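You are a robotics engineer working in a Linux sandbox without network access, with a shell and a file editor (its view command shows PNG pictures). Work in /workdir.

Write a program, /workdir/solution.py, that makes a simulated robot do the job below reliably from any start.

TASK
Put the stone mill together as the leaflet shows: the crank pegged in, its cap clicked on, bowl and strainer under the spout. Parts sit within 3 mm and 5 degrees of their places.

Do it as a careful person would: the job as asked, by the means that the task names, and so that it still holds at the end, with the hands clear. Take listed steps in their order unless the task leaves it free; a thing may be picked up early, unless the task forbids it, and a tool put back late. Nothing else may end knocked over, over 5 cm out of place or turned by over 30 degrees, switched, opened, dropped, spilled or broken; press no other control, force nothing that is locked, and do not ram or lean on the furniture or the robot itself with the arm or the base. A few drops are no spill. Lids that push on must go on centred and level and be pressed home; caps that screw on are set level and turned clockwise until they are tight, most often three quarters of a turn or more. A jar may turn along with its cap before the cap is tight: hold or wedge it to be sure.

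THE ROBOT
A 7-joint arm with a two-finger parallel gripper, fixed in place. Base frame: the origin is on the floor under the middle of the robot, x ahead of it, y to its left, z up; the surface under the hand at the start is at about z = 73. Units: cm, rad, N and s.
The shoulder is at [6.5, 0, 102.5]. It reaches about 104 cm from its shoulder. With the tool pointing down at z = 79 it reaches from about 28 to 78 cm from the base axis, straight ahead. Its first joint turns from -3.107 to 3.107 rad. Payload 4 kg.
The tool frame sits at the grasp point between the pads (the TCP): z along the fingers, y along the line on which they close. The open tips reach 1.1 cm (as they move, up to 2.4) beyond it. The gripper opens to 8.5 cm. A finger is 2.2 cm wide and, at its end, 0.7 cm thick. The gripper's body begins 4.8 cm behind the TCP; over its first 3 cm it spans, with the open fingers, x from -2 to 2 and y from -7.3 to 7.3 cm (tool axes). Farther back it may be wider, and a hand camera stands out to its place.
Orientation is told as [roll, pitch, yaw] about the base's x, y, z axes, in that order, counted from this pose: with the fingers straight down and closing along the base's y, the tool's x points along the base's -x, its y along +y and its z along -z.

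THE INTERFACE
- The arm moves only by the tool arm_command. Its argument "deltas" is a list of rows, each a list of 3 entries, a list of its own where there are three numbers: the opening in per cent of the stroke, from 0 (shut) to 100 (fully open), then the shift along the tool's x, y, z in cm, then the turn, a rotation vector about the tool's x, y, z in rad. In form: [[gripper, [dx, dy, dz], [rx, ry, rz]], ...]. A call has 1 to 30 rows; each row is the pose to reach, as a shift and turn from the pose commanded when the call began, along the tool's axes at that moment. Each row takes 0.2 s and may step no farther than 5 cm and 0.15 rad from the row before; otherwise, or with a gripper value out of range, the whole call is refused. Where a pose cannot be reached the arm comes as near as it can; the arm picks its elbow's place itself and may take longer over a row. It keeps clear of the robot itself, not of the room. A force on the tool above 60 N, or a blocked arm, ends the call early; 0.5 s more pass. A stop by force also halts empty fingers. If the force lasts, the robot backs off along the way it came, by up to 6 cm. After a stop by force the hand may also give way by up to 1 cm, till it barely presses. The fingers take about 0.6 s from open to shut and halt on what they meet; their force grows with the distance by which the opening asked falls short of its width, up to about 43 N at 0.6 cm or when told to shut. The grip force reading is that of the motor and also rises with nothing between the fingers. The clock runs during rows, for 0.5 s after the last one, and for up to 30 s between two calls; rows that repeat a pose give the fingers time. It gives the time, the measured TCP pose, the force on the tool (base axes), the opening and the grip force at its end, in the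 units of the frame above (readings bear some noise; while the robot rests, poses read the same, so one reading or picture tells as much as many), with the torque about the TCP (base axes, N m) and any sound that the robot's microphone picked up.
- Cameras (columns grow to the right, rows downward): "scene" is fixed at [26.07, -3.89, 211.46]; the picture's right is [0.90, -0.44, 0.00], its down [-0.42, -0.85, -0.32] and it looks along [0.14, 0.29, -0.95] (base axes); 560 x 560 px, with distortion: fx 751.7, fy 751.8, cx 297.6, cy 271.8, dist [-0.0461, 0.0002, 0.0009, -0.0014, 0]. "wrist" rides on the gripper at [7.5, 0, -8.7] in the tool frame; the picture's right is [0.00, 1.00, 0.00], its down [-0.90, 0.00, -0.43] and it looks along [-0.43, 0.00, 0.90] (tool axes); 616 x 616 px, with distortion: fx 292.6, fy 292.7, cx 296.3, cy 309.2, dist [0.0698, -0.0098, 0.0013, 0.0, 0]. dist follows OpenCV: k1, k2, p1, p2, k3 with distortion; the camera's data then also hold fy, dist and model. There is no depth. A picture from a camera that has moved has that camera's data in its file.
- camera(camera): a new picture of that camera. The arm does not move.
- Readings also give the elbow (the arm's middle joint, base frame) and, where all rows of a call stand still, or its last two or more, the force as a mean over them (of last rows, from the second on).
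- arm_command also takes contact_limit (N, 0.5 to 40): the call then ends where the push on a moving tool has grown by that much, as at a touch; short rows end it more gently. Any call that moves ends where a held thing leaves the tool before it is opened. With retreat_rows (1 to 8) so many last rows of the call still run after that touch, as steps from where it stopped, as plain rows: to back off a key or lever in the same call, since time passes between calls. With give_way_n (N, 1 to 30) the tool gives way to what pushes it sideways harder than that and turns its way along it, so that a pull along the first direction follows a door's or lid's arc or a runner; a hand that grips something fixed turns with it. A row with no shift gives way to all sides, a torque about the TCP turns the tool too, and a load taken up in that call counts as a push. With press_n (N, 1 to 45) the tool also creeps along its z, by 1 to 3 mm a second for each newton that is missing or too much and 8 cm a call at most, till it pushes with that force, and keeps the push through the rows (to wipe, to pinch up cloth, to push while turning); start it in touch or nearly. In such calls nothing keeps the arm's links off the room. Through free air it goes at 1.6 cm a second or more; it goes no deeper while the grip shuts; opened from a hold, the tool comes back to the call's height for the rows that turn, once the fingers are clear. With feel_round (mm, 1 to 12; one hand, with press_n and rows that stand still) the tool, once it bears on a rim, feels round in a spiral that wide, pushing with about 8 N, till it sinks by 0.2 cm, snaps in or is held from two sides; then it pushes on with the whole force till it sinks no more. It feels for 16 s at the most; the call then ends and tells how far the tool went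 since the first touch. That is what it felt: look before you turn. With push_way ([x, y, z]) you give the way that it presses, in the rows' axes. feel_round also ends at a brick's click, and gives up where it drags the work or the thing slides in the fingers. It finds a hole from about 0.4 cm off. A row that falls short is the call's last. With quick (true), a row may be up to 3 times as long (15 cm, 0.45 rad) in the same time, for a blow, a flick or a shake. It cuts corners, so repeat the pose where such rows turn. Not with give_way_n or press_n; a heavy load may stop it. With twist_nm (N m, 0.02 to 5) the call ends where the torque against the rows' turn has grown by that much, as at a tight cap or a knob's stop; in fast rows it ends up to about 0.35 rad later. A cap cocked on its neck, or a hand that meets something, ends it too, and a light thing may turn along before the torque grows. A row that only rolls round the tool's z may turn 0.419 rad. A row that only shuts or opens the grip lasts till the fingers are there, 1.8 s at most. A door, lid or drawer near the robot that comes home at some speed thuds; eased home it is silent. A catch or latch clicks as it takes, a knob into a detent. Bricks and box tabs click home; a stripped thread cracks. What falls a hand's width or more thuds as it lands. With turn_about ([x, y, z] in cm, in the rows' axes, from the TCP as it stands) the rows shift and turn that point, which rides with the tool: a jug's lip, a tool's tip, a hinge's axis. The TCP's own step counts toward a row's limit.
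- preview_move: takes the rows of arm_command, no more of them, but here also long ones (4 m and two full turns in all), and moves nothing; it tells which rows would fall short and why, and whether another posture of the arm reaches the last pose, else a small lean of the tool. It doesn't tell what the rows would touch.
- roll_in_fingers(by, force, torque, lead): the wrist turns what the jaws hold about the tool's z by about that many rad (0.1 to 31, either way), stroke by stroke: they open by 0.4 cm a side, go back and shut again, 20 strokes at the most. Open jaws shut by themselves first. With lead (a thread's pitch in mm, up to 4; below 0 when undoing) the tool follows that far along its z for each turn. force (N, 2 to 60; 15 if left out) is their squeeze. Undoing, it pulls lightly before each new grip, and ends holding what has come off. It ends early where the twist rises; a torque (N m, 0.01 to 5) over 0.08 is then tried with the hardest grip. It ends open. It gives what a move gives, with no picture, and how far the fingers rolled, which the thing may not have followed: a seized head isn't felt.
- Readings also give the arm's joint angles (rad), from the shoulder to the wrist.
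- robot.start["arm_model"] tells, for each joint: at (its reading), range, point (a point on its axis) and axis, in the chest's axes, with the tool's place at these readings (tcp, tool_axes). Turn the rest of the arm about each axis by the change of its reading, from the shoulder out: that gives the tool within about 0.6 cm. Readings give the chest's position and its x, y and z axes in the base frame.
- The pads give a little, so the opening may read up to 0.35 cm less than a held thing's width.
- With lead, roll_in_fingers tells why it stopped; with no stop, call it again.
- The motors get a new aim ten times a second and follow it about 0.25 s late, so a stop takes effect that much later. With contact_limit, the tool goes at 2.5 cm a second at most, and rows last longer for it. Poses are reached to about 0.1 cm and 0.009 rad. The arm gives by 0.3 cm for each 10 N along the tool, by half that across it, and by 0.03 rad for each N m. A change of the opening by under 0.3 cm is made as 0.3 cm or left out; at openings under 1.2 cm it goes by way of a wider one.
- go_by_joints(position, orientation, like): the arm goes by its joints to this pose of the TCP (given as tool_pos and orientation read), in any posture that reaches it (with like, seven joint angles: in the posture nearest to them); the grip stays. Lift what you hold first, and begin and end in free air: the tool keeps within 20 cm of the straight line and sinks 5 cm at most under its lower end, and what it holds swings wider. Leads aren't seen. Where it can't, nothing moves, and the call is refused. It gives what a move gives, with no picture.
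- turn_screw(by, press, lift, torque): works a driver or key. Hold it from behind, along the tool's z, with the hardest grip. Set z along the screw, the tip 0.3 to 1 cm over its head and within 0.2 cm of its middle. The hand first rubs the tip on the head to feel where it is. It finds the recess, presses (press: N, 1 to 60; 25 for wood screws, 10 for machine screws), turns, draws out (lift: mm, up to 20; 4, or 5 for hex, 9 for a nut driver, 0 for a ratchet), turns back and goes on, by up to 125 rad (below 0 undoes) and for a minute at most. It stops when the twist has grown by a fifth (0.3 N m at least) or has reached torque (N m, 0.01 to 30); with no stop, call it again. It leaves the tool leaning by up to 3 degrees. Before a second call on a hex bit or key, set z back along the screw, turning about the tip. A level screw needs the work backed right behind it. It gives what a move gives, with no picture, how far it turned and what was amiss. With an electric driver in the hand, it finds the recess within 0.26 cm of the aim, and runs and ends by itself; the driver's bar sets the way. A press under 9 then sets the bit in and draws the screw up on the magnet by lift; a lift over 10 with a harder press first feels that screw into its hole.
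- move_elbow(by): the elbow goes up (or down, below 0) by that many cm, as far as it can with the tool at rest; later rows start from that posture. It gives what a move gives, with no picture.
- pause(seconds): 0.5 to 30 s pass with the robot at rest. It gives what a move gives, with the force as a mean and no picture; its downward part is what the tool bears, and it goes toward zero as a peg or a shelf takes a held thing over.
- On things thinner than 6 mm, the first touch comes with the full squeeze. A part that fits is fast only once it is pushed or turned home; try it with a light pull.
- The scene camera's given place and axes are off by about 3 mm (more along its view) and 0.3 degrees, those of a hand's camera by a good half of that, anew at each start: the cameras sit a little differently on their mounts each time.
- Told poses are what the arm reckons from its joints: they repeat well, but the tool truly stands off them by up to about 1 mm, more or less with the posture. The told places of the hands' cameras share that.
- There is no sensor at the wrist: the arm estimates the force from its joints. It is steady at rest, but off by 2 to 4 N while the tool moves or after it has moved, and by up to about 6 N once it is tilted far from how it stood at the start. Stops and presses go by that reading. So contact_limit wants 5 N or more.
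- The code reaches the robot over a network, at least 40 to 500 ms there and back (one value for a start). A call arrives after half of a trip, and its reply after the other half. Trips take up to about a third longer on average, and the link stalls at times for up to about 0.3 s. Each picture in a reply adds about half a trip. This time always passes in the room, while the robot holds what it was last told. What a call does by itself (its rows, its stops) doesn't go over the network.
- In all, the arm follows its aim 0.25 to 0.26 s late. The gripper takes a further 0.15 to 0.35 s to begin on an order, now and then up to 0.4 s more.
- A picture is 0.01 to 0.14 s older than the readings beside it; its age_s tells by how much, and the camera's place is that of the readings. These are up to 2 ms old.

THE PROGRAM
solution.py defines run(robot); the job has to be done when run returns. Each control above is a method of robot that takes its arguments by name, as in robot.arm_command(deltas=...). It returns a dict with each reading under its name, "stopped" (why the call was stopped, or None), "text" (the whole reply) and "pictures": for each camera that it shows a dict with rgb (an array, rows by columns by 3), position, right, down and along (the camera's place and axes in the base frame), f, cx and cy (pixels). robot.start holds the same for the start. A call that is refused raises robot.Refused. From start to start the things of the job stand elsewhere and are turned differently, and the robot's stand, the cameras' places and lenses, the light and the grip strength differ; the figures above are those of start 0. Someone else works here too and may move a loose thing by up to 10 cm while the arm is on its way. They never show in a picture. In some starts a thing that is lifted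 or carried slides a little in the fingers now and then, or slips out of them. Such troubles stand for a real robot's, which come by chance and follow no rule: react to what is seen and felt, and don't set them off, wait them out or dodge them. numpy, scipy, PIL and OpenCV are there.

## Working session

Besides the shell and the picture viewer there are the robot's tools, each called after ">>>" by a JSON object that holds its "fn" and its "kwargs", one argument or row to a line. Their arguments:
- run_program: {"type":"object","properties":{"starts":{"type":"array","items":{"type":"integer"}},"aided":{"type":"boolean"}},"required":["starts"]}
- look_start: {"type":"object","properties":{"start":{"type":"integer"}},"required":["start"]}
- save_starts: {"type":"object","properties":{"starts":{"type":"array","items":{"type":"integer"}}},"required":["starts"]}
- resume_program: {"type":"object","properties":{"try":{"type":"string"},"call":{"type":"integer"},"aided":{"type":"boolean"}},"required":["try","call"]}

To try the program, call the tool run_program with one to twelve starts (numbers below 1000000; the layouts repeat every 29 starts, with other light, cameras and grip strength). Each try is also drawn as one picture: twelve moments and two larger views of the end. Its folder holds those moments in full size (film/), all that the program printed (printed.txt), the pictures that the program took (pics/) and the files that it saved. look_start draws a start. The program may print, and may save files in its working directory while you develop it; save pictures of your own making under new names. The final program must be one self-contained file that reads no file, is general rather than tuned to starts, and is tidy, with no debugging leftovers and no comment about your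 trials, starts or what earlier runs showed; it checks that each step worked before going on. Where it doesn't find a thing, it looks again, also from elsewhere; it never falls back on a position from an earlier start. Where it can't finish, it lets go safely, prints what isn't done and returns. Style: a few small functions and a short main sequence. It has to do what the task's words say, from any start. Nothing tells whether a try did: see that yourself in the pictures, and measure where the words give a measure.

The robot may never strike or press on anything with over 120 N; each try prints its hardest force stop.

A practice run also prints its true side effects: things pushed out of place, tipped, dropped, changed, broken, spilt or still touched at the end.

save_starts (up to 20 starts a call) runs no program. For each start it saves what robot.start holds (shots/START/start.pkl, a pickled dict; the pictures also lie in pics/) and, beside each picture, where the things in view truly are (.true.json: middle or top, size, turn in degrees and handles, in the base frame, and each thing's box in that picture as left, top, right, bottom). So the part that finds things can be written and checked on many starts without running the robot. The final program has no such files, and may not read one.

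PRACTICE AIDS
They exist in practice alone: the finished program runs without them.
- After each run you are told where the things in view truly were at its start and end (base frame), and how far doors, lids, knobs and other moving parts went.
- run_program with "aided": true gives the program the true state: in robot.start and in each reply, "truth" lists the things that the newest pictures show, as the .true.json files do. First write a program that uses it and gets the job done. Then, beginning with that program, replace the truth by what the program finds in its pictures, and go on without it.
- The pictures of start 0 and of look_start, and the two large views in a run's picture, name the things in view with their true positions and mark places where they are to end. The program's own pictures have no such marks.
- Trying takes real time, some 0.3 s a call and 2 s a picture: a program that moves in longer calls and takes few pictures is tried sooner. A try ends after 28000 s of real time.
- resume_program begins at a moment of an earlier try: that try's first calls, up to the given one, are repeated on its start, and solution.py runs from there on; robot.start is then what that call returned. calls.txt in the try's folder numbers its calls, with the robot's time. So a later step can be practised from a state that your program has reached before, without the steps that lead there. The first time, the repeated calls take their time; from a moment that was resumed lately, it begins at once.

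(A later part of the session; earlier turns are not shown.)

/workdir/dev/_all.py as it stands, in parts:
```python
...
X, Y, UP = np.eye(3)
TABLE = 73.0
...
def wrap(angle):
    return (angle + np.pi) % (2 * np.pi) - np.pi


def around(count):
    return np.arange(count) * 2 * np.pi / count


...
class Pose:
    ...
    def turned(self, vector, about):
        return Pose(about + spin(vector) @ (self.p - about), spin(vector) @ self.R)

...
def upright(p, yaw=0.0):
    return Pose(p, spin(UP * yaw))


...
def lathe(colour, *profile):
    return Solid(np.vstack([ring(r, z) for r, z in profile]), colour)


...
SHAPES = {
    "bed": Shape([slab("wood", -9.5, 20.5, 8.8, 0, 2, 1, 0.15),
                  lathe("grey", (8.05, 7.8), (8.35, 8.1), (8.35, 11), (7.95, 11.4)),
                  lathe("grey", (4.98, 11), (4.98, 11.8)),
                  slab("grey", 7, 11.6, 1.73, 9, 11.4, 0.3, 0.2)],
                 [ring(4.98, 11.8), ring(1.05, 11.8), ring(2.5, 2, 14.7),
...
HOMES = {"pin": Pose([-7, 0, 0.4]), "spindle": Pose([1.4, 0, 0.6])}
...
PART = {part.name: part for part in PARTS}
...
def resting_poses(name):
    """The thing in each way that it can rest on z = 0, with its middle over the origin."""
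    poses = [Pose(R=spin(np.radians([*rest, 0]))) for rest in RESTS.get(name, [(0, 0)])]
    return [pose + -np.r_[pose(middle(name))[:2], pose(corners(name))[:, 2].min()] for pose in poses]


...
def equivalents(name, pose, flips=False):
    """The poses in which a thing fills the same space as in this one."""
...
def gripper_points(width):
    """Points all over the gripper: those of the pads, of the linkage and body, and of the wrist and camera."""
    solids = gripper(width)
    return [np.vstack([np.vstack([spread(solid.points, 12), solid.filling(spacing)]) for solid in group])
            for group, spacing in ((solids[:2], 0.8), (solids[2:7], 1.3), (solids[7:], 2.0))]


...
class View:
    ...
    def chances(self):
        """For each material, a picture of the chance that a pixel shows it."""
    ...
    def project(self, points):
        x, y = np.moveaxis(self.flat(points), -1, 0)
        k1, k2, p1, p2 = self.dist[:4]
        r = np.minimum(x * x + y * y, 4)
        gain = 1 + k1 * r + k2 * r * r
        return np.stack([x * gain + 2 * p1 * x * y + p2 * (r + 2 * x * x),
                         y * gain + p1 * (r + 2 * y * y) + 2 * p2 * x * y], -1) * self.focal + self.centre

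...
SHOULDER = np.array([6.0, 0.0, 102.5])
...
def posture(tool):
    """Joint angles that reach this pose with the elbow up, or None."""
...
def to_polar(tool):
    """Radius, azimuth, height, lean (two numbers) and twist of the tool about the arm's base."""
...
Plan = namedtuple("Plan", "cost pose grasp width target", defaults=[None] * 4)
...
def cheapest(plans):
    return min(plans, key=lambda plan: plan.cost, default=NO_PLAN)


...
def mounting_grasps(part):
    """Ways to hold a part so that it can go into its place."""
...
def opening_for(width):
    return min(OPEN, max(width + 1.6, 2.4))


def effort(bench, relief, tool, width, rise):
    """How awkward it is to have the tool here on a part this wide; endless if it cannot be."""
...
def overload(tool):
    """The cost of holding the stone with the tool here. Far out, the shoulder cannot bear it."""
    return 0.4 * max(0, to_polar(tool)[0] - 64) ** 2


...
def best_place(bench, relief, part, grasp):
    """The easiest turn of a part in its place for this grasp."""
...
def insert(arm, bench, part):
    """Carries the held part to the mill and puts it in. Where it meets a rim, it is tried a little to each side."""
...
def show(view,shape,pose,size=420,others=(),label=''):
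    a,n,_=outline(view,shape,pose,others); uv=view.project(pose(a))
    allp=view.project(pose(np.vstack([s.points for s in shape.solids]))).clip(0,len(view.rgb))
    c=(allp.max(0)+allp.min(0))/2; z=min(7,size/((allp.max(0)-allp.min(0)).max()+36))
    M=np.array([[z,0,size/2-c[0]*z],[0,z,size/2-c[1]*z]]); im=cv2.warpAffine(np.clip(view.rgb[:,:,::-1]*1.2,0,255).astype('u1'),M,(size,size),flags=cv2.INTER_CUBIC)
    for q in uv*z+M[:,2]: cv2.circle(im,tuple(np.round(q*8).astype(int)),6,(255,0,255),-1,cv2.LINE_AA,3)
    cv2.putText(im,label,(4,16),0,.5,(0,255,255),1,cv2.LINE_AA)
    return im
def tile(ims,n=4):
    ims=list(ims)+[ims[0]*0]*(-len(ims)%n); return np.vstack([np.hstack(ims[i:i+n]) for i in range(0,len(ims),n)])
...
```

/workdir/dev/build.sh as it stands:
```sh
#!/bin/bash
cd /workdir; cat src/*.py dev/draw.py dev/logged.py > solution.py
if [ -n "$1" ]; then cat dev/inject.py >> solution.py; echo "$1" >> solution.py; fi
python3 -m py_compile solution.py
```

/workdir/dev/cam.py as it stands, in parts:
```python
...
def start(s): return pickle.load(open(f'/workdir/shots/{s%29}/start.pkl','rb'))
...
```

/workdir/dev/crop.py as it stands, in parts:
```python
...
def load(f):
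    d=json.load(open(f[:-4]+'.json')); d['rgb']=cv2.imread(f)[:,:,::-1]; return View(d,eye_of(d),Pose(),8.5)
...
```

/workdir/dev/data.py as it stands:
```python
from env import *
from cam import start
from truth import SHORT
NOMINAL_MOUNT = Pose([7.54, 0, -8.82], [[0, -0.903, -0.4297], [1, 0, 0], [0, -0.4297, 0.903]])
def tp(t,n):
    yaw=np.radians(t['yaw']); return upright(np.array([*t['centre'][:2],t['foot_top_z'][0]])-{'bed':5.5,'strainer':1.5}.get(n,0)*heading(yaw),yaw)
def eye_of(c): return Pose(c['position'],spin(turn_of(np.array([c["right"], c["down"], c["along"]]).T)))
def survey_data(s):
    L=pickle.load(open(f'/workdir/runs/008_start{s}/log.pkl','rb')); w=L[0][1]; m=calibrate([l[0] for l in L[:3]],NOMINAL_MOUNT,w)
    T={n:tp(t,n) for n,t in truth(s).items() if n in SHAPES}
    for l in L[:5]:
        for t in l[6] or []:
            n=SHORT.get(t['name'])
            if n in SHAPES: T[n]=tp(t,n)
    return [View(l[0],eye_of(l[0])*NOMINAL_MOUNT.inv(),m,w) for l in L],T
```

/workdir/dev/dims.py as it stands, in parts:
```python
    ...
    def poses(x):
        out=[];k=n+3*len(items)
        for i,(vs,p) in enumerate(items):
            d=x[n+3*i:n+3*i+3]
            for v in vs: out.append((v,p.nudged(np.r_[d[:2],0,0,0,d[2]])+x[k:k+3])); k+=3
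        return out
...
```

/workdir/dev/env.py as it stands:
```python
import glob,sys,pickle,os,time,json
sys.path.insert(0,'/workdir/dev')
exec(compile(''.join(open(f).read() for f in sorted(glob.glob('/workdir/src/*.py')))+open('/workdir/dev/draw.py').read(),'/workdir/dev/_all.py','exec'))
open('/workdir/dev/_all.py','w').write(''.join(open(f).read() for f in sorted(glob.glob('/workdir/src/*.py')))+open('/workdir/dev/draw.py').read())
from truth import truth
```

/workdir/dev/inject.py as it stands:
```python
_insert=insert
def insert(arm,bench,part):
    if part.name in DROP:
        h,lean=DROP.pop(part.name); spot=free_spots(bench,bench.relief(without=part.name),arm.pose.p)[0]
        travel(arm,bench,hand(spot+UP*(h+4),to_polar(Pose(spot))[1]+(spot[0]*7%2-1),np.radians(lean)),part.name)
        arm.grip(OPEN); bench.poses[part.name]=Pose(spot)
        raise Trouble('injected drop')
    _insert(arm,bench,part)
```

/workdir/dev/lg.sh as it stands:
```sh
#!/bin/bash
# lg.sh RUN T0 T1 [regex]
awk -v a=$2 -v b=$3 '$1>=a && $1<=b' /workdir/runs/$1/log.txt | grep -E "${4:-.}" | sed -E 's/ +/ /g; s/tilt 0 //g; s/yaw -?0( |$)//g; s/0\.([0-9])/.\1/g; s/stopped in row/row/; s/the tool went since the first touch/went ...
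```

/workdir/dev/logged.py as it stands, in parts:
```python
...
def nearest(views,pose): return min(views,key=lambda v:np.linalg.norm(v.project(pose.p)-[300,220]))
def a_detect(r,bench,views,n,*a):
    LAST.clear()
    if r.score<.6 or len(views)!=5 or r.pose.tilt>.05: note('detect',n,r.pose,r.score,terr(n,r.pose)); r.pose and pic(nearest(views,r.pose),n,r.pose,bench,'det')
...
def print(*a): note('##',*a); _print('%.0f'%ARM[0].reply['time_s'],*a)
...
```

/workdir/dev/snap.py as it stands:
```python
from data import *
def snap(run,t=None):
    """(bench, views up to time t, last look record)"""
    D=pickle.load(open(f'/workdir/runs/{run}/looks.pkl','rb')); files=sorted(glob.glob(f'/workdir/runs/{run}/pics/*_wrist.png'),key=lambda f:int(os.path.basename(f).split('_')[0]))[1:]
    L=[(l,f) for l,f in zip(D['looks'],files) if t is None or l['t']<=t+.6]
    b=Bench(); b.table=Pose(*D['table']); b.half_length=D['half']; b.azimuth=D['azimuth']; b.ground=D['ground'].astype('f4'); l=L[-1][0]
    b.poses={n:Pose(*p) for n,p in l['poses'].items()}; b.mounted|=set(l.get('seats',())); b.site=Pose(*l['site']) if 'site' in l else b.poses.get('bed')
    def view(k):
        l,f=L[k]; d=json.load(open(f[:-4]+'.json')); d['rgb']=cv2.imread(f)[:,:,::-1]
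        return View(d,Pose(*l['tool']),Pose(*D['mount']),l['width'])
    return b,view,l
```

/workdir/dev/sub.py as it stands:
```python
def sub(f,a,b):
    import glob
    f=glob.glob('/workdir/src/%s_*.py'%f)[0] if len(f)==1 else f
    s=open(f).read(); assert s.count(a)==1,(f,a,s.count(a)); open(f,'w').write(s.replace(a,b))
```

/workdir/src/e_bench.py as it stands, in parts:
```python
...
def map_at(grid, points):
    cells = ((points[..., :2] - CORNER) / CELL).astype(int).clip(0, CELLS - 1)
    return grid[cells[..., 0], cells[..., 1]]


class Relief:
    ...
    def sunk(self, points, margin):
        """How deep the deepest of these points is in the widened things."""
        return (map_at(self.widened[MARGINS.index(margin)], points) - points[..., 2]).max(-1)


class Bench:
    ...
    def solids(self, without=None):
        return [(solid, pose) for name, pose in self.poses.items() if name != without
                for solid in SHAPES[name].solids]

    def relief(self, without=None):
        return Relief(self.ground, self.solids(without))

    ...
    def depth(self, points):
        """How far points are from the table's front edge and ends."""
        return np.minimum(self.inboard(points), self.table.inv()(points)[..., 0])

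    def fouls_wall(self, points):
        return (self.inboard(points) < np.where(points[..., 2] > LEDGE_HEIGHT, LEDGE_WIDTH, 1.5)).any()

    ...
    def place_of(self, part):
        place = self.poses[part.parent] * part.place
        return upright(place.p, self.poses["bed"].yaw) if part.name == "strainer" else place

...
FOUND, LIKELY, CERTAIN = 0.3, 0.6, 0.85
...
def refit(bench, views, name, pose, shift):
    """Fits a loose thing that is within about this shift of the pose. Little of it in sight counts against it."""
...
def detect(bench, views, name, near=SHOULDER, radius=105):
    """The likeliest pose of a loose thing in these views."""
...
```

```bash
cd /workdir/dev; cat > t16.py <<'EOF'
from snap import *
import sys
def why(bench, relief, tool, width, rise):
    out=[]
    if not posture(tool + UP * rise): out.append('posture+rise')
    if not posture(tool): out.append('posture')
    pads, links, rest = map(tool, gripper_points(round(opening_for(width), 1)))
    pads = np.vstack([pads, tool(gripper_points(round(width, 1))[0])])
    out.append('pads %.2f links %.2f rest %.2f'%(relief.sunk(pads, 0.25) + 0.05, relief.sunk(links, 0.25) + 0.3, relief.sunk(rest, 0.75) + 0.5))
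    out.append('wall %s %s'%(bench.fouls_wall(rest), bench.fouls_wall(rest + UP * 10)))
    return out
if __name__=='__main__':
  for t in (155,178,240):
    b,view,l=snap('025_start44',t)
    part=PART['stone']; relief=b.relief(without='stone')
    print(t,b.poses['stone'], to_polar(b.poses['stone'])[:2], 'bed',b.poses['bed'])
    for g in mounting_grasps(part):
        tool=b.poses['stone']*g
        print('  ',to_polar(tool), effort(b,relief,tool,part.width,1), why(b,relief,tool,part.width,1), posture(tool), best_place(b,relief,part,g).cost)
  b,view,l=snap('025_start47',150)
  part=PART['pin']; relief=b.relief(without='pin')
  print(b.poses['pin'], to_polar(b.poses['pin'])[:2], b.poses['block'])
  for g in mounting_grasps(part)[:3]:
    for pose in equivalents('pin',b.poses['pin'])[::3]:
        tool=pose*g
        print('  ',to_polar(tool), effort(b,relief,tool,part.width,1), why(b,relief,tool,part.width,1))
    print(best_place(b,relief,part,g).cost)
EOF
python3 t16.py; cd ..; W=200 dev/lg.sh 025_start47 0 200 | head -30
```

```text
155 (29.23 59.43 72.97 yaw 168.2 tilt 0.2) [63.81  1.2 ] bed (45.27 42.00 73.01 yaw -51.3 tilt 0.1)
   [64.05  1.18 77.64 -0.   -0.    0.19] 0.008584965941250779 ['pads -3.11 links -5.12 rest -12.45', 'wall False False'] [np.float64(1.1780816108779784), np.float64(1.0437987582277652), 0.0, np.float64(1.025457029410928), np.float64(0.002859346238698165), np.float64(1.0700280682146048), np.float64(0.1862022914318346)] inf
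   [64.05  1.18 77.64 -0.   -0.   -2.95] inf ['posture+rise', 'posture', 'pads -3.11 links -5.12 rest -10.96', 'wall False False'] None 0.005534506715798998
178 (26.49 57.54 73.04 yaw 167.3 tilt 0.4) [61.08  1.23] bed (45.27 42.00 73.01 yaw -51.3 tilt 0.1)
   [61.3   1.21 77.71 -0.    0.01  0.14] 0.013171004394097244 ['pads -3.19 links -5.20 rest -12.44', 'wall False False'] [np.float64(1.2071410678294217), np.float64(0.9862130675190436), 0.0, np.float64(1.156560736297247), np.float64(0.00229281911563029), np.float64(1.0060264427900287), np.float64(0.14057888623333895)] inf
   [61.3   1.21 77.71 -0.    0.01 -3.  ] inf ['posture+rise', 'posture', 'pads -3.18 links -5.20 rest -12.55', 'wall False False'] None 0.005534506715798998
240 (23.45 51.06 73.06 yaw 170.4 tilt 0.3) [53.96  1.24] bed (45.27 42.00 73.01 yaw -51.3 tilt 0.1)
   [54.23  1.22 77.73 -0.    0.01  0.19] 0.012464729032470303 ['pads -3.20 links -5.21 rest -12.48', 'wall False False'] [np.float64(1.2179711089332217), np.float64(0.8480126532495142), 0.0, np.float64(1.4806174901654006), np.float64(0.004277195974866236), np.float64(0.8181927117259892), np.float64(0.18244048716743358)] inf
   [54.23  1.22 77.73 -0.    0.01 -2.95] inf ['posture+rise', 'posture', 'pads -3.20 links -5.21 rest -10.14', 'wall False False'] None 0.005534506715798998
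(28.54 84.01 73.51 yaw -46.7 tilt 90.1) [86.98  1.31] (16.32 46.51 72.94 yaw -45.1 tilt 0.0)
   [89.67  1.36 73.51 -1.3   0.88 -2.17] inf ['posture+rise', 'posture', 'pads 7.64 links 18.80 rest 18.90', 'wall True True']
   [89.67  1.36 73.51 -1.3   0.88 -1.38] inf ['posture+rise', 'posture', 'pads 7.15 links 17.84 rest 15.31', 'wall True True']
   [89.67  1.36 73.51 -1.3   0.88 -0.59] inf ['posture+rise', 'posture', 'pads 6.50 links 13.10 rest 24.85', 'wall True True']
   [89.67  1.36 73.51 -1.3   0.88  0.19] inf ['posture+rise', 'posture', 'pads 5.94 links 20.55 rest 26.69', 'wall True True']
   [89.67  1.36 73.51 -1.3   0.88  0.98] inf ['posture+rise', 'posture', 'pads 7.64 links 18.80 rest 26.21', 'wall True True']
   [89.67  1.36 73.51 -1.3   0.88  1.76] inf ['posture+rise', 'posture', 'pads 7.15 links 17.84 rest 25.54', 'wall True True']
   [89.67  1.36 73.51 -1.3   0.88  2.55] inf ['posture+rise', 'posture', 'pads 6.50 links 13.10 rest 22.66', 'wall True True']
   [89.67  1.36 73.51 -1.3   0.88 -2.95] inf ['posture+rise', 'posture', 'pads 5.94 links 20.55 rest 17.47', 'wall True True']
0.009075221904717911
   [89.71  1.36 73.18 -1.45  0.98 -2.17] inf ['posture+rise', 'posture', 'pads 7.49 links 20.31 rest 22.73', 'wall True True']
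   [89.52  1.36 73.28 -1.51  0.77 -1.25] inf ['posture+rise', 'posture', 'pads 6.58 links 16.55 rest 24.42', 'wall True True']
   [89.44  1.36 73.51 -1.43  0.65 -0.42] inf ['posture+rise', 'posture', 'pads 5.50 links 10.10 rest 22.42', 'wall True True']
   [89.52  1.36 73.74 -1.29  0.66  0.3 ] inf ['posture+rise', 'posture', 'pads 4.69 links 20.86 rest 22.33', 'wall True True']
   [89.71  1.36 73.83 -1.16  0.78  0.98] inf ['posture+rise', 'posture', 'pads 6.30 links 18.22 rest 22.66', 'wall True True']
   [89.91  1.36 73.74 -1.09  0.95  1.65] inf ['posture+rise', 'posture', 'pads 7.75 links 18.77 rest 25.15', 'wall True True']
   [89.98  1.35 73.51 -1.13  1.09  2.37] inf ['posture+rise', 'posture', 'pads 7.50 links 16.10 rest 22.79', 'wall True True']
   [89.91  1.36 73.28 -1.28  1.12 -3.08] inf ['posture+rise', 'posture', 'pads 7.34 links 14.83 rest 19.20', 'wall True True']
0.26360623312347364
   [89.71  1.36 73.83 -1.16  0.78 -2.17] inf ['posture+rise', 'posture', 'pads 6.30 links 18.22 rest 16.73', 'wall True True']
   [89.91  1.36 73.74 -1.09  0.95 -1.5 ] inf ['posture+rise', 'posture', 'pads 7.75 links 18.77 rest 16.15', 'wall True True']
   [89.98  1.35 73.51 -1.13  1.09 -0.77] inf ['posture+rise', 'posture', 'pads 7.50 links 16.10 rest 27.85', 'wall True True']
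   [89.91  1.36 73.28 -1.28  1.12  0.06] inf ['posture+rise', 'posture', 'pads 7.34 links 14.83 rest 30.12', 'wall True True']
   [89.71  1.36 73.18 -1.45  0.98  0.98] inf ['posture+rise', 'posture', 'pads 7.49 links 20.31 rest 28.52', 'wall True True']
   [89.52  1.36 73.28 -1.51  0.77  1.89] inf ['posture+rise', 'posture', 'pads 6.58 links 16.67 rest 28.86', 'wall True True']
   [89.44  1.36 73.51 -1.43  0.65  2.72] inf ['posture+rise', 'posture', 'pads 5.50 links 10.10 rest 22.42', 'wall True True']
   [89.52  1.36 73.74 -1.29  0.66 -2.84] inf ['posture+rise', 'posture', 'pads 4.69 links 20.86 rest 20.21', 'wall True True']
0.39591300361516024
 27 detect pin (73.34 49.98 73.52 yaw -159.7 tilt 9.1) .49 err [64.2 -.76 -2.08] tilt 0
 27 detect pin (73.34 49.98 73.52 yaw -159.7 tilt 9.1) .49 err [64.2 -.76 -2.08] tilt 0
 75 detect pin (28.54 84.01 73.51 yaw -46.7 tilt 9.1) .53 err [15.82 34.1 -2.09] tilt 0
 75 plan bush .01 lean 0 target None q [ 1.16 .41 .01 1.38 -.01 .91 0. ]
 109 hover bush (25.34 45.84 72.93 yaw 79.9 tilt .4) .88 moved .13 err [ .14 .04 -.07] tilt 0
 115 took bush w 1.94 short .03
 120 held bush s.86 slid [-.06 -.02 -.08] [ .1 -.1 0. ] misfit [3.37 .11 .01] err [ .08 -.03 .02] tilt 1
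 120 mill bed s.87 err [ .17 -0. .06] | bed s.87 err [ .16 -0. .05] 
 122 held bush s.85 slid [ .01 -0. -.02] [0. .3 0. ] misfit [1.92 .03 .01] err [.16 .04 .06] tilt 1
 122 mill bed s.79 err [.17 .01 .06] 
 127 ! ['row 9: contact'] F [-1.3 2.4 .5] z 88.5 w 1.94
 130 held bush s.84 slid [-.03 0. -0. ] [-0. -0. -0.] misfit [1.17 .06 .01] err [.12 0. .02] tilt 1
 130 pushed bush False left 1.17 F [-4.5 -.5 11.6]
 132 held bush s.84 slid [ .01 -0. -.01] [0. .2 0. ] misfit [2.05 .14 .01] err [ .1 -.03 0. ] tilt 0
 132 mill bed s.81 err [ .17 -.02 .05] 
 138 held bush s.76 slid [-.01 0. 0. ] [-0. 0. -0.] misfit [-.01 .07 0. ] err [ .08 -.02 .02] tilt 1
 138 pushed bush True left -.01 F [-3.7 2.8 5.7]
 143 in_place bush .93 misfit [-.23 .15 0. ] err [ .05 -.1 -.18] bed s.89 err [ .17 -.02 .07] 
 143 ## pin: the fingers cannot get at it
 154 detect pin (25.40 87.11 73.52 yaw 133.4 tilt 89.9) .55 err [12.69 37.21 -2.07] tilt 0
 154 in_place pin .33 misfit [-0. .19 0. ] err [29.22 3.65 1.1 ] bed s.96 err [ .19 -.01 .11] | bush s.98 err [.14 .04 .1 ] tilt 0
 181 detect pin (23.06 89.63 73.51 yaw -71.1 tilt 9.0) .55 err [13.37 36.54 -2.09] tilt 0
 181 in_place pin .37 misfit [-.3 .25 0. ] err [29.18 3.57 9.76] bed s.80 err [ .19 -.03 .08] | bush s.79 err [.15 .01 .06] tilt 0
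```

```bash
cd /workdir/dev; cat draw.py; cat t15.py; python3 - <<'EOF'
import pickle
d=pickle.load(open('/workdir/shots/44/start.pkl','rb'))
for j in d['arm_model']['joints'] if 'joints' in d['arm_model'] else d['arm_model'].items(): print(j)
print(d['text'][:1500])
EOF
```

```text
def show(view,shape,pose,size=420,others=(),label=''):
    a,n,_=outline(view,shape,pose,others); uv=view.project(pose(a))
    allp=view.project(pose(np.vstack([s.points for s in shape.solids]))).clip(0,len(view.rgb))
    c=(allp.max(0)+allp.min(0))/2; z=min(7,size/((allp.max(0)-allp.min(0)).max()+36))
    M=np.array([[z,0,size/2-c[0]*z],[0,z,size/2-c[1]*z]]); im=cv2.warpAffine(np.clip(view.rgb[:,:,::-1]*1.2,0,255).astype('u1'),M,(size,size),flags=cv2.INTER_CUBIC)
    for q in uv*z+M[:,2]: cv2.circle(im,tuple(np.round(q*8).astype(int)),6,(255,0,255),-1,cv2.LINE_AA,3)
    cv2.putText(im,label,(4,16),0,.5,(0,255,255),1,cv2.LINE_AA)
    return im
def tile(ims,n=4):
    ims=list(ims)+[ims[0]*0]*(-len(ims)%n); return np.vstack([np.hstack(ims[i:i+n]) for i in range(0,len(ims),n)])
Pose.__repr__=lambda s:'(%.2f %.2f %.2f yaw %.1f tilt %.1f)'%(*s.p,np.degrees(s.yaw),np.degrees(s.tilt))
np.set_printoptions(precision=2,suppress=True,linewidth=170)
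from snap import *
import env
for run in sys.argv[1:]:
    D=pickle.load(open(f'/workdir/runs/{run}/looks.pkl','rb'))
    b0,view,l=snap(run,40); V=[view(k) for k in range(5)]; T={n:tp(t,n) for n,t in D['looks'][4]['true'].items() if n in SHAPES}
    b=Bench(); b.table,b.half_length=b0.table,b0.half_length; S={}; t0=time.time()
    G=detect_all.__globals__; d0=G['detect']
    def d(b,V,n,*a): m=d0(b,V,n,*a); S[n]=m; return m
    G['detect']=d; miss=detect_all(b,V,LIKELY); G['detect']=d0
    print(run,'%.0fs'%(time.time()-t0),miss,['%s %.2f t%.0f e%.2f'%(n,m.score,np.degrees(m.pose.tilt),np.linalg.norm(m.pose(middle(n))-D['looks'][4]['true'][n]['centre']) if n in T else -1) for n,m in S.items() if m.pose and (m.score<.7 or m.pose.tilt>.05 or n in T and np.linalg.norm(m.pose(middle(n))-D['looks'][4]['true'][n]['centre'])>.4)])
('at', [1.64096, 0.14992, -0.00646, 1.50186, 0.00105, 1.48964, 1.49487])
('range', [[-3.05433, 3.05433], [-2.19911, 2.19911], [-3.05433, 3.05433], [0.03491, 2.53073], [-3.05433, 3.05433], [-2.04204, 2.04204], [-3.05433, 3.05433]])
('point', [[6.0, 0.0, -12.84], [6.54, 0.04, 0.0], [6.95, 3.22, 20.8], [6.1, 6.3, 41.61], [3.87, 26.97, 39.92], [3.05, 37.49, 39.06], [3.03, 37.49, 22.32]])
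('axis', [[0.0, 0.0, 1.0], [-0.9975, -0.0701, 0.0], [0.0105, -0.1489, -0.9888], [-0.9971, -0.0764, 0.001], [0.0762, -0.9938, 0.0809], [-0.9971, -0.0765, -0.0001], [-0.0001, -0.0003, 1.0]])
('slides', [False, False, False, False, False, False, False])
('tcp', [3.03, 37.5, 8.11])
('tool_axes', [[-1.0, -0.0006, -0.0001], [-0.0006, 1.0, 0.0003], [0.0001, 0.0003, -1.0]])
time_s: 0.0
tool_pos: [3.02, 37.49, 110.6]
orientation: [0.0, 0.0, 0.002]
ft_force: [0.0, 0.0, 0.0]
ft_torque: [0.0, 0.0, 0.0]
grip_width: 8.53
gripper_force: 0.2
joint angles: [1.641, 0.15, -0.007, 1.503, 0.002, 1.489, 1.496]
elbow: [6.11, 6.31, 144.09]
chest position: [-0.01, -0.0, 102.49]
chest axes: [[1.0, 0.0004, 0.0], [-0.0004, 1.0, 0.0], [0.0, 0.0, 1.0]]
```

```bash
cd /workdir/dev; cat > t17.py <<'EOF'
from snap import *
b,view,l=snap('025_start47',76)
print(l['true']['pin'], l['true']['block'], b.poses.get('block'))
views=[view(k) for k in range(15)]
home=b.poses['block']*HOMES['pin']
ims=[]
for k,v in enumerate(views):
    m=refit(b,[v],'pin',home,.1)
    print(k,m.pose,round(m.score,2))
    ims.append(show(v,SHAPES['pin'],home,220,b.solids(without='pin'),'%d'%k))
for n in (5,10,15): print(refit(b,views[:n],'pin',home,.1))
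cv2.imwrite('/workdir/pics/p47.png',tile(ims,5))
EOF
python3 t17.py
```

```text
{'name': 'pivot pin', 'centre': [11.2, 51.5, 75.6], 'size': [1.0, 1.0, 4.4], 'yaw': -45.0, 'tilt': 0, 'foot_top_z': [73.4, 77.8]} {'name': 'peg block', 'centre': [16.1, 46.5, 74.2], 'size': [18.0, 5.0, 2.4], 'yaw': -45.0, 'tilt': 0, 'foot_top_z': [73.0, 75.4]} (16.32 46.51 72.94 yaw -45.1 tilt 0.0)Traceback (most recent call last):
  File "/workdir/dev/t17.py", line 4, in <module>
    views=[view(k) for k in range(15)]
           ~~~~^^^
  File "/workdir/dev/snap.py", line 9, in view
    l,f=L[k]; d=json.load(open(f[:-4]+'.json')); d['rgb']=cv2.imread(f)[:,:,::-1]
        ~^^^
IndexError: list index out of range
```

```bash
cd /workdir/dev; cat > t17.py <<'EOF'
from snap import *
D=pickle.load(open('/workdir/runs/025_start47/looks.pkl','rb')); print([round(l['t']) for l in D['looks'][:25]])
b,view,l=snap('025_start47',110)
views=[view(k) for k in range(10)]
home=b.poses['block']*HOMES['pin']
ims=[]
for k,v in enumerate(views):
    m=refit(b,[v],'pin',home,.1)
    print(k,m.pose,round(m.score,2))
    ims.append(show(v,SHAPES['pin'],home,260,b.solids(without='pin'),'%d'%k))
for n in (5,10): print(refit(b,views[:n],'pin',home,.1))
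cv2.imwrite('/workdir/pics/p47.png',tile(ims,5))
EOF
python3 t17.py
```

```text
[10, 13, 18, 22, 27, 60, 62, 66, 70, 75, 109, 120, 120, 122, 130, 132, 138, 143, 150, 152, 154, 165, 168, 172, 176]
0 (11.40 51.44 73.28 yaw -45.1 tilt 0.3) 0.1
1 (11.37 51.46 73.34 yaw -45.1 tilt 0.1) 0.11
2 (11.37 51.47 73.34 yaw -45.1 tilt 0.0) 0.0
3 (11.37 51.47 73.34 yaw -45.1 tilt 0.0) 0.0
4 (11.37 51.47 73.34 yaw -45.1 tilt 0.0) 0.0
5 (11.38 51.45 73.32 yaw -45.1 tilt 0.2) 0.43
6 (11.37 51.46 73.34 yaw -45.1 tilt 0.1) 0.18
7 (11.37 51.47 73.34 yaw -45.1 tilt 0.0) 0.0
8 (11.37 51.47 73.34 yaw -45.1 tilt 0.0) 0.0
9 (11.37 51.47 73.34 yaw -45.1 tilt 0.0) 0.0
Match(pose=(11.39 51.44 73.29 yaw -45.1 tilt 0.3), score=0.10773538602025885)
Match(pose=(11.38 51.44 73.29 yaw -45.1 tilt 0.3), score=0.21350269220970772)
```

View /workdir/pics/p47.png

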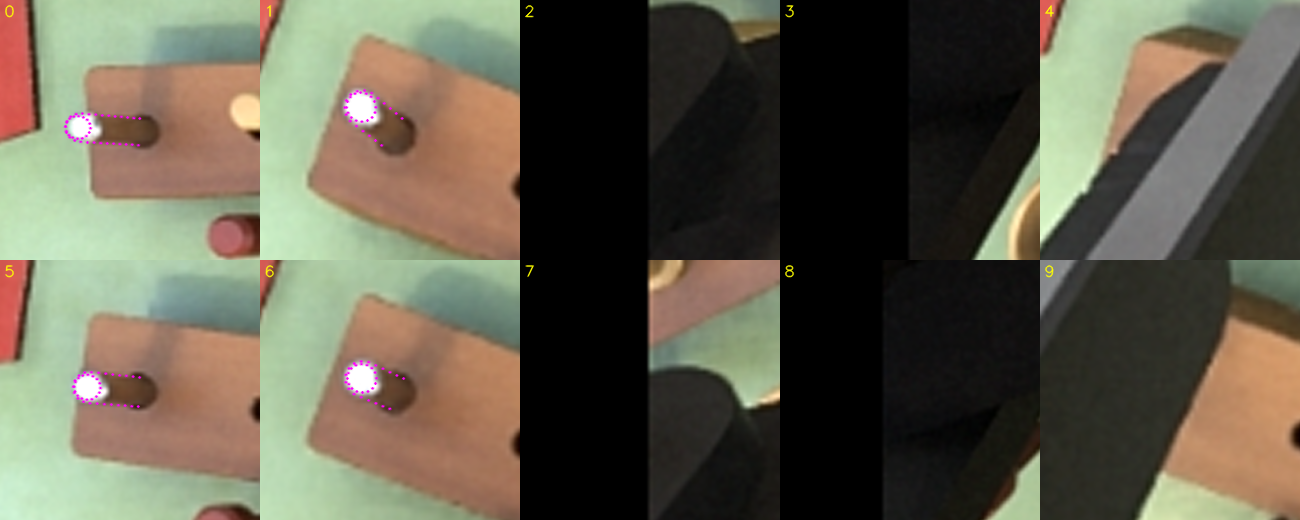

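```bash
cd /workdir/dev; cat > t17.py <<'EOF'
from snap import *
b,view,l=snap('025_start47',185)
home=b.poses['block']*HOMES['pin']
for k in (0,1,5,6):
    v=view(k); p=v.project(home(UP*4.4)[None]).round().astype(int)[0]
    print(v.rgb[p[1],p[0]], {n:round(float(c[p[1],p[0]]),2) for n,c in v.chances.items() if c[p[1],p[0]]>.02})
    light = np.log(cv2.GaussianBlur(v.rgb, (0, 0), 0.7) + 6); tint = light[..., ::2] - light[..., 1:2]
    green = (tint[..., 0] < -0.02) & (tint[..., 1] < -0.12) & (light[..., 1] > 3.5); print(np.median(tint[green],0), green.mean())
cv2.imwrite('/workdir/pics/p47.png',np.hstack([view(k).rgb[:,:,::-1] for k in (4,20)]))
print(view(4).project(np.array([[73.3,50,73.5],[28.5,84,73.5]])), view(20).project(np.array([[25.4,87,73.5],[28.5,84,73.5]])))
EOF
python3 t17.py
```

```text
[229. 250. 254.] {'grey': 0.12, 'blue': 0.85, 'steel': 0.12}
[-0.14 -0.3 ] 0.3599205177938944
[219. 239. 253.] {'grey': 0.09, 'blue': 0.89, 'steel': 0.09}
[-0.15 -0.28] 0.31161452184179456
[239. 255. 255.] {'grey': 0.41, 'blue': 0.56, 'steel': 0.41}
[-0.14 -0.29] 0.3915131135098668
[214. 231. 251.] {'grey': 0.09, 'blue': 0.89, 'steel': 0.09}
[-0.15 -0.27] 0.3128373250126497
[[528.87 173.68]
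 [137.09 125.12]] [[152.14 178.08]
 [186.26 191.25]][ WARN:0@1.285] global loadsave.cpp:1063 imwrite_ Unsupported depth image for selected encoder is fallbacked to CV_8U.
```

View /workdir/pics/p47.png

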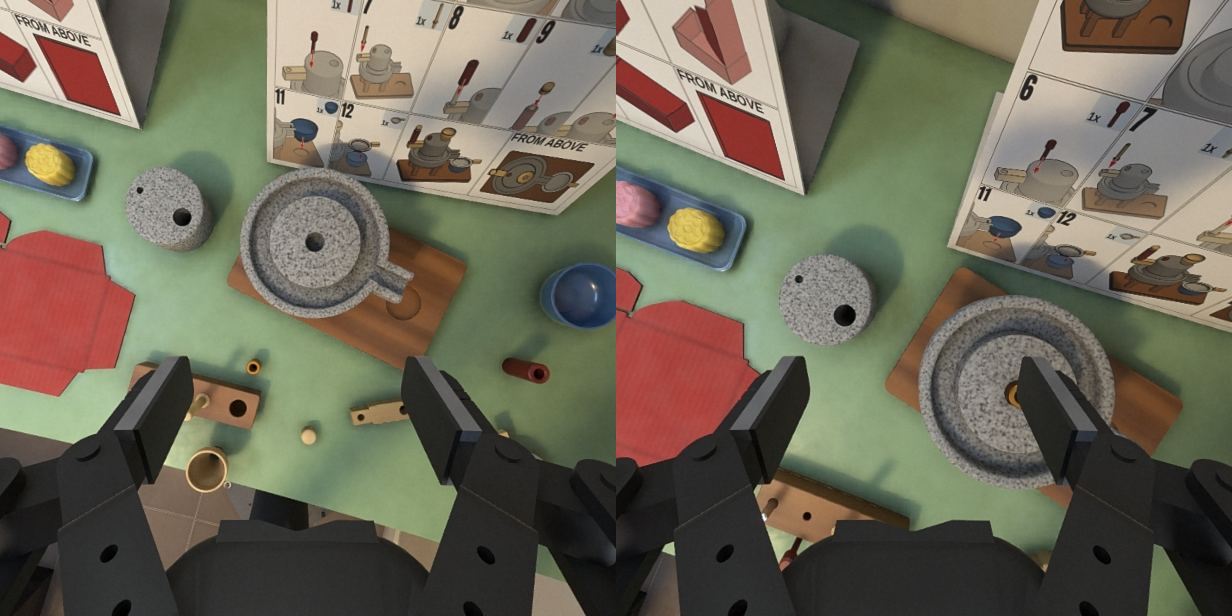

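```bash
cd /workdir/dev; cat sub.py; cat > /tmp/e1.py <<'EOF'
import sys; sys.path.insert(0,'/workdir/dev')
from sub import sub
sub('b','''lathe("grey", (0.4, -0.01), (0.4, 0)), lathe("grey", (0.4, 4.4), (0.4, 4.41))''','''lathe("gleam", (0.4, -0.01), (0.4, 0)), lathe("gleam", (0.4, 4.4), (0.4, 4.41))''')
sub('c','''        chances["steel"] = chances["grey"]
''','''        chances["steel"] = chances["gleam"] = chances["grey"] + chances["blue"] * (bright > 5)
''')
sub('f','''    """The stone may go on turned, to spare the shoulder, if it can then be turned home."""
    plans = []
    for sense in (1, -1):
        for angle in around(24)[:13]:
            pose = bench.place_of(part) * upright([0, 0, 0], sense * angle)
            if effort(bench, relief, pose * grasp, part.width, 0) == np.inf:
                break
            cost = effort(bench, relief, pose * grasp, part.width, part.depth + 1) + overload(pose * grasp)
            plans.append(Plan(cost + angle + (angle > 0), pose))
    return cheapest(plans)
''','''    """The stone may go on turned, to spare shoulder and wrist. It is then turned home, with a new grasp if need be."""
    plans = []
    for sense in (1, -1):
        blocked = False
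        for angle in around(24)[:13]:
            pose = bench.place_of(part) * upright([0, 0, 0], sense * angle)
            blocked |= effort(bench, relief, pose * grasp, part.width, 0) == np.inf
            cost = effort(bench, relief, pose * grasp, part.width, part.depth + 1) + overload(pose * grasp)
            plans.append(Plan(cost + angle + (angle > 0) + 4 * blocked, pose))
    return cheapest(plans)


def free_turn(bench, tool, width, angle):
    """The turn nearest to this angle, either way round, that the tool can give the stone on its pin."""
    relief, reached = bench.relief(without="stone"), []
    for goal in (angle, angle - 2 * np.pi * np.sign(angle)):
        turns = np.linspace(0, goal, int(abs(goal) / 0.13) + 2)
        free = [effort(bench, relief, tool.turned(UP * turn, bench.poses["stone"].p), width, 0) < np.inf
                for turn in turns[1:-1]]
        if all(free):
            return goal
        reached.append(turns[free.index(False)])
    return min(reached, key=lambda turn: abs(wrap(angle - turn)))
''')
sub('g','''        angle, shift = wrap(place.yaw - pose.yaw), (place.p - pose.p) * (X + Y)
        if abs(angle) < 0.01 and np.linalg.norm(shift) < 0.08:
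            return
        if abs(to_polar(arm.pose)[5] + angle) > np.pi:
            angle -= 2 * np.pi * np.sign(angle)
''','''        angle, shift = free_turn(bench, arm.pose, arm.width, wrap(place.yaw - pose.yaw)), (place.p - pose.p) * (X + Y)
        if abs(angle) < 0.01 and np.linalg.norm(shift) < 0.08:
            return
''')
sub('g','''    place = bench.place_of(part)
    way = place.R @ part.way
    slack = [np.r_[move, 0, 0, 0] for move in (0.08 * X''','''    place = bench.place_of(part)
    if part.name == "stone":
        place = upright(place.p, bench.poses["stone"].yaw)
    way = place.R @ part.way
    slack = [np.r_[move, 0, 0, 0] for move in (0.08 * X''')
sub('e','''def detect(bench, views, name, near=SHOULDER, radius=105):
    """The likeliest pose of a loose thing in these views."""''','''def detect(bench, views, name, near=SHOULDER, radius=90, standing=False):
    """The likeliest pose of a loose thing in these views, standing or in any way that it can rest."""''')
sub('e','''    spots = spots[(bench.depth(spots) > 0) & (map_at(bench.ground, spots) < TABLE + 3)]
    spots[:, 2] = map_at(bench.relief(without=name).heights, spots) if size.max() < 9 else TABLE
    for rest in resting_poses(name):
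''','''    spots = spots[(bench.depth(spots) > 0) & (map_at(cv2.dilate(bench.ground, np.ones((17, 17))), spots) < TABLE + 5)]
    spots[:, 2] = map_at(bench.relief(without=name).heights, spots) if size.max() < 9 else TABLE
    for rest in resting_poses(name)[:1 if standing else None]:
''')
sub('e','''(match := detect(bench, views, name)).score > least:''','''(match := detect(bench, views, name, standing=least > FOUND)).score > least:''')
EOF
python3 /tmp/e1.py; sed -i 's/def a_detect(r,bench,views,n,\*a):/def a_detect(r,bench,views,n,*a,**k):/' logged.py; sed -i 's/def d(b,V,n,\*a): m=d0(b,V,n,\*a)/def d(b,V,n,*a,**k): m=d0(b,V,n,*a,**k)/' t15.py; cat data.py; python3 t15.py 025_start47 025_start44 025_start40 025_start42 025_start43 025_start45 025_start46 025_start48
```

```text
def sub(f,a,b):
    import glob
    f=glob.glob('/workdir/src/%s_*.py'%f)[0] if len(f)==1 else f
    s=open(f).read(); assert s.count(a)==1,(f,a,s.count(a)); open(f,'w').write(s.replace(a,b))
from env import *
from cam import start
from truth import SHORT
NOMINAL_MOUNT = Pose([7.54, 0, -8.82], [[0, -0.903, -0.4297], [1, 0, 0], [0, -0.4297, 0.903]])
def tp(t,n):
    yaw=np.radians(t['yaw']); return upright(np.array([*t['centre'][:2],t['foot_top_z'][0]])-{'bed':5.5,'strainer':1.5}.get(n,0)*heading(yaw),yaw)
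def eye_of(c): return Pose(c['position'],spin(turn_of(np.array([c["right"], c["down"], c["along"]]).T)))
def survey_data(s):
    L=pickle.load(open(f'/workdir/runs/008_start{s}/log.pkl','rb')); w=L[0][1]; m=calibrate([l[0] for l in L[:3]],NOMINAL_MOUNT,w)
    T={n:tp(t,n) for n,t in truth(s).items() if n in SHAPES}
    for l in L[:5]:
        for t in l[6] or []:
            n=SHORT.get(t['name'])
            if n in SHAPES: T[n]=tp(t,n)
    return [View(l[0],eye_of(l[0])*NOMINAL_MOUNT.inv(),m,w) for l in L],T
025_start47 17s [] []
025_start44 19s [] []
025_start40 18s [] []
025_start42 19s [] []
025_start43 20s [] []
025_start45 18s [] []
025_start46 19s [] []
025_start48 16s [] []
```

```bash
cd /workdir; dev/build.sh
```

```text
(no output)
```

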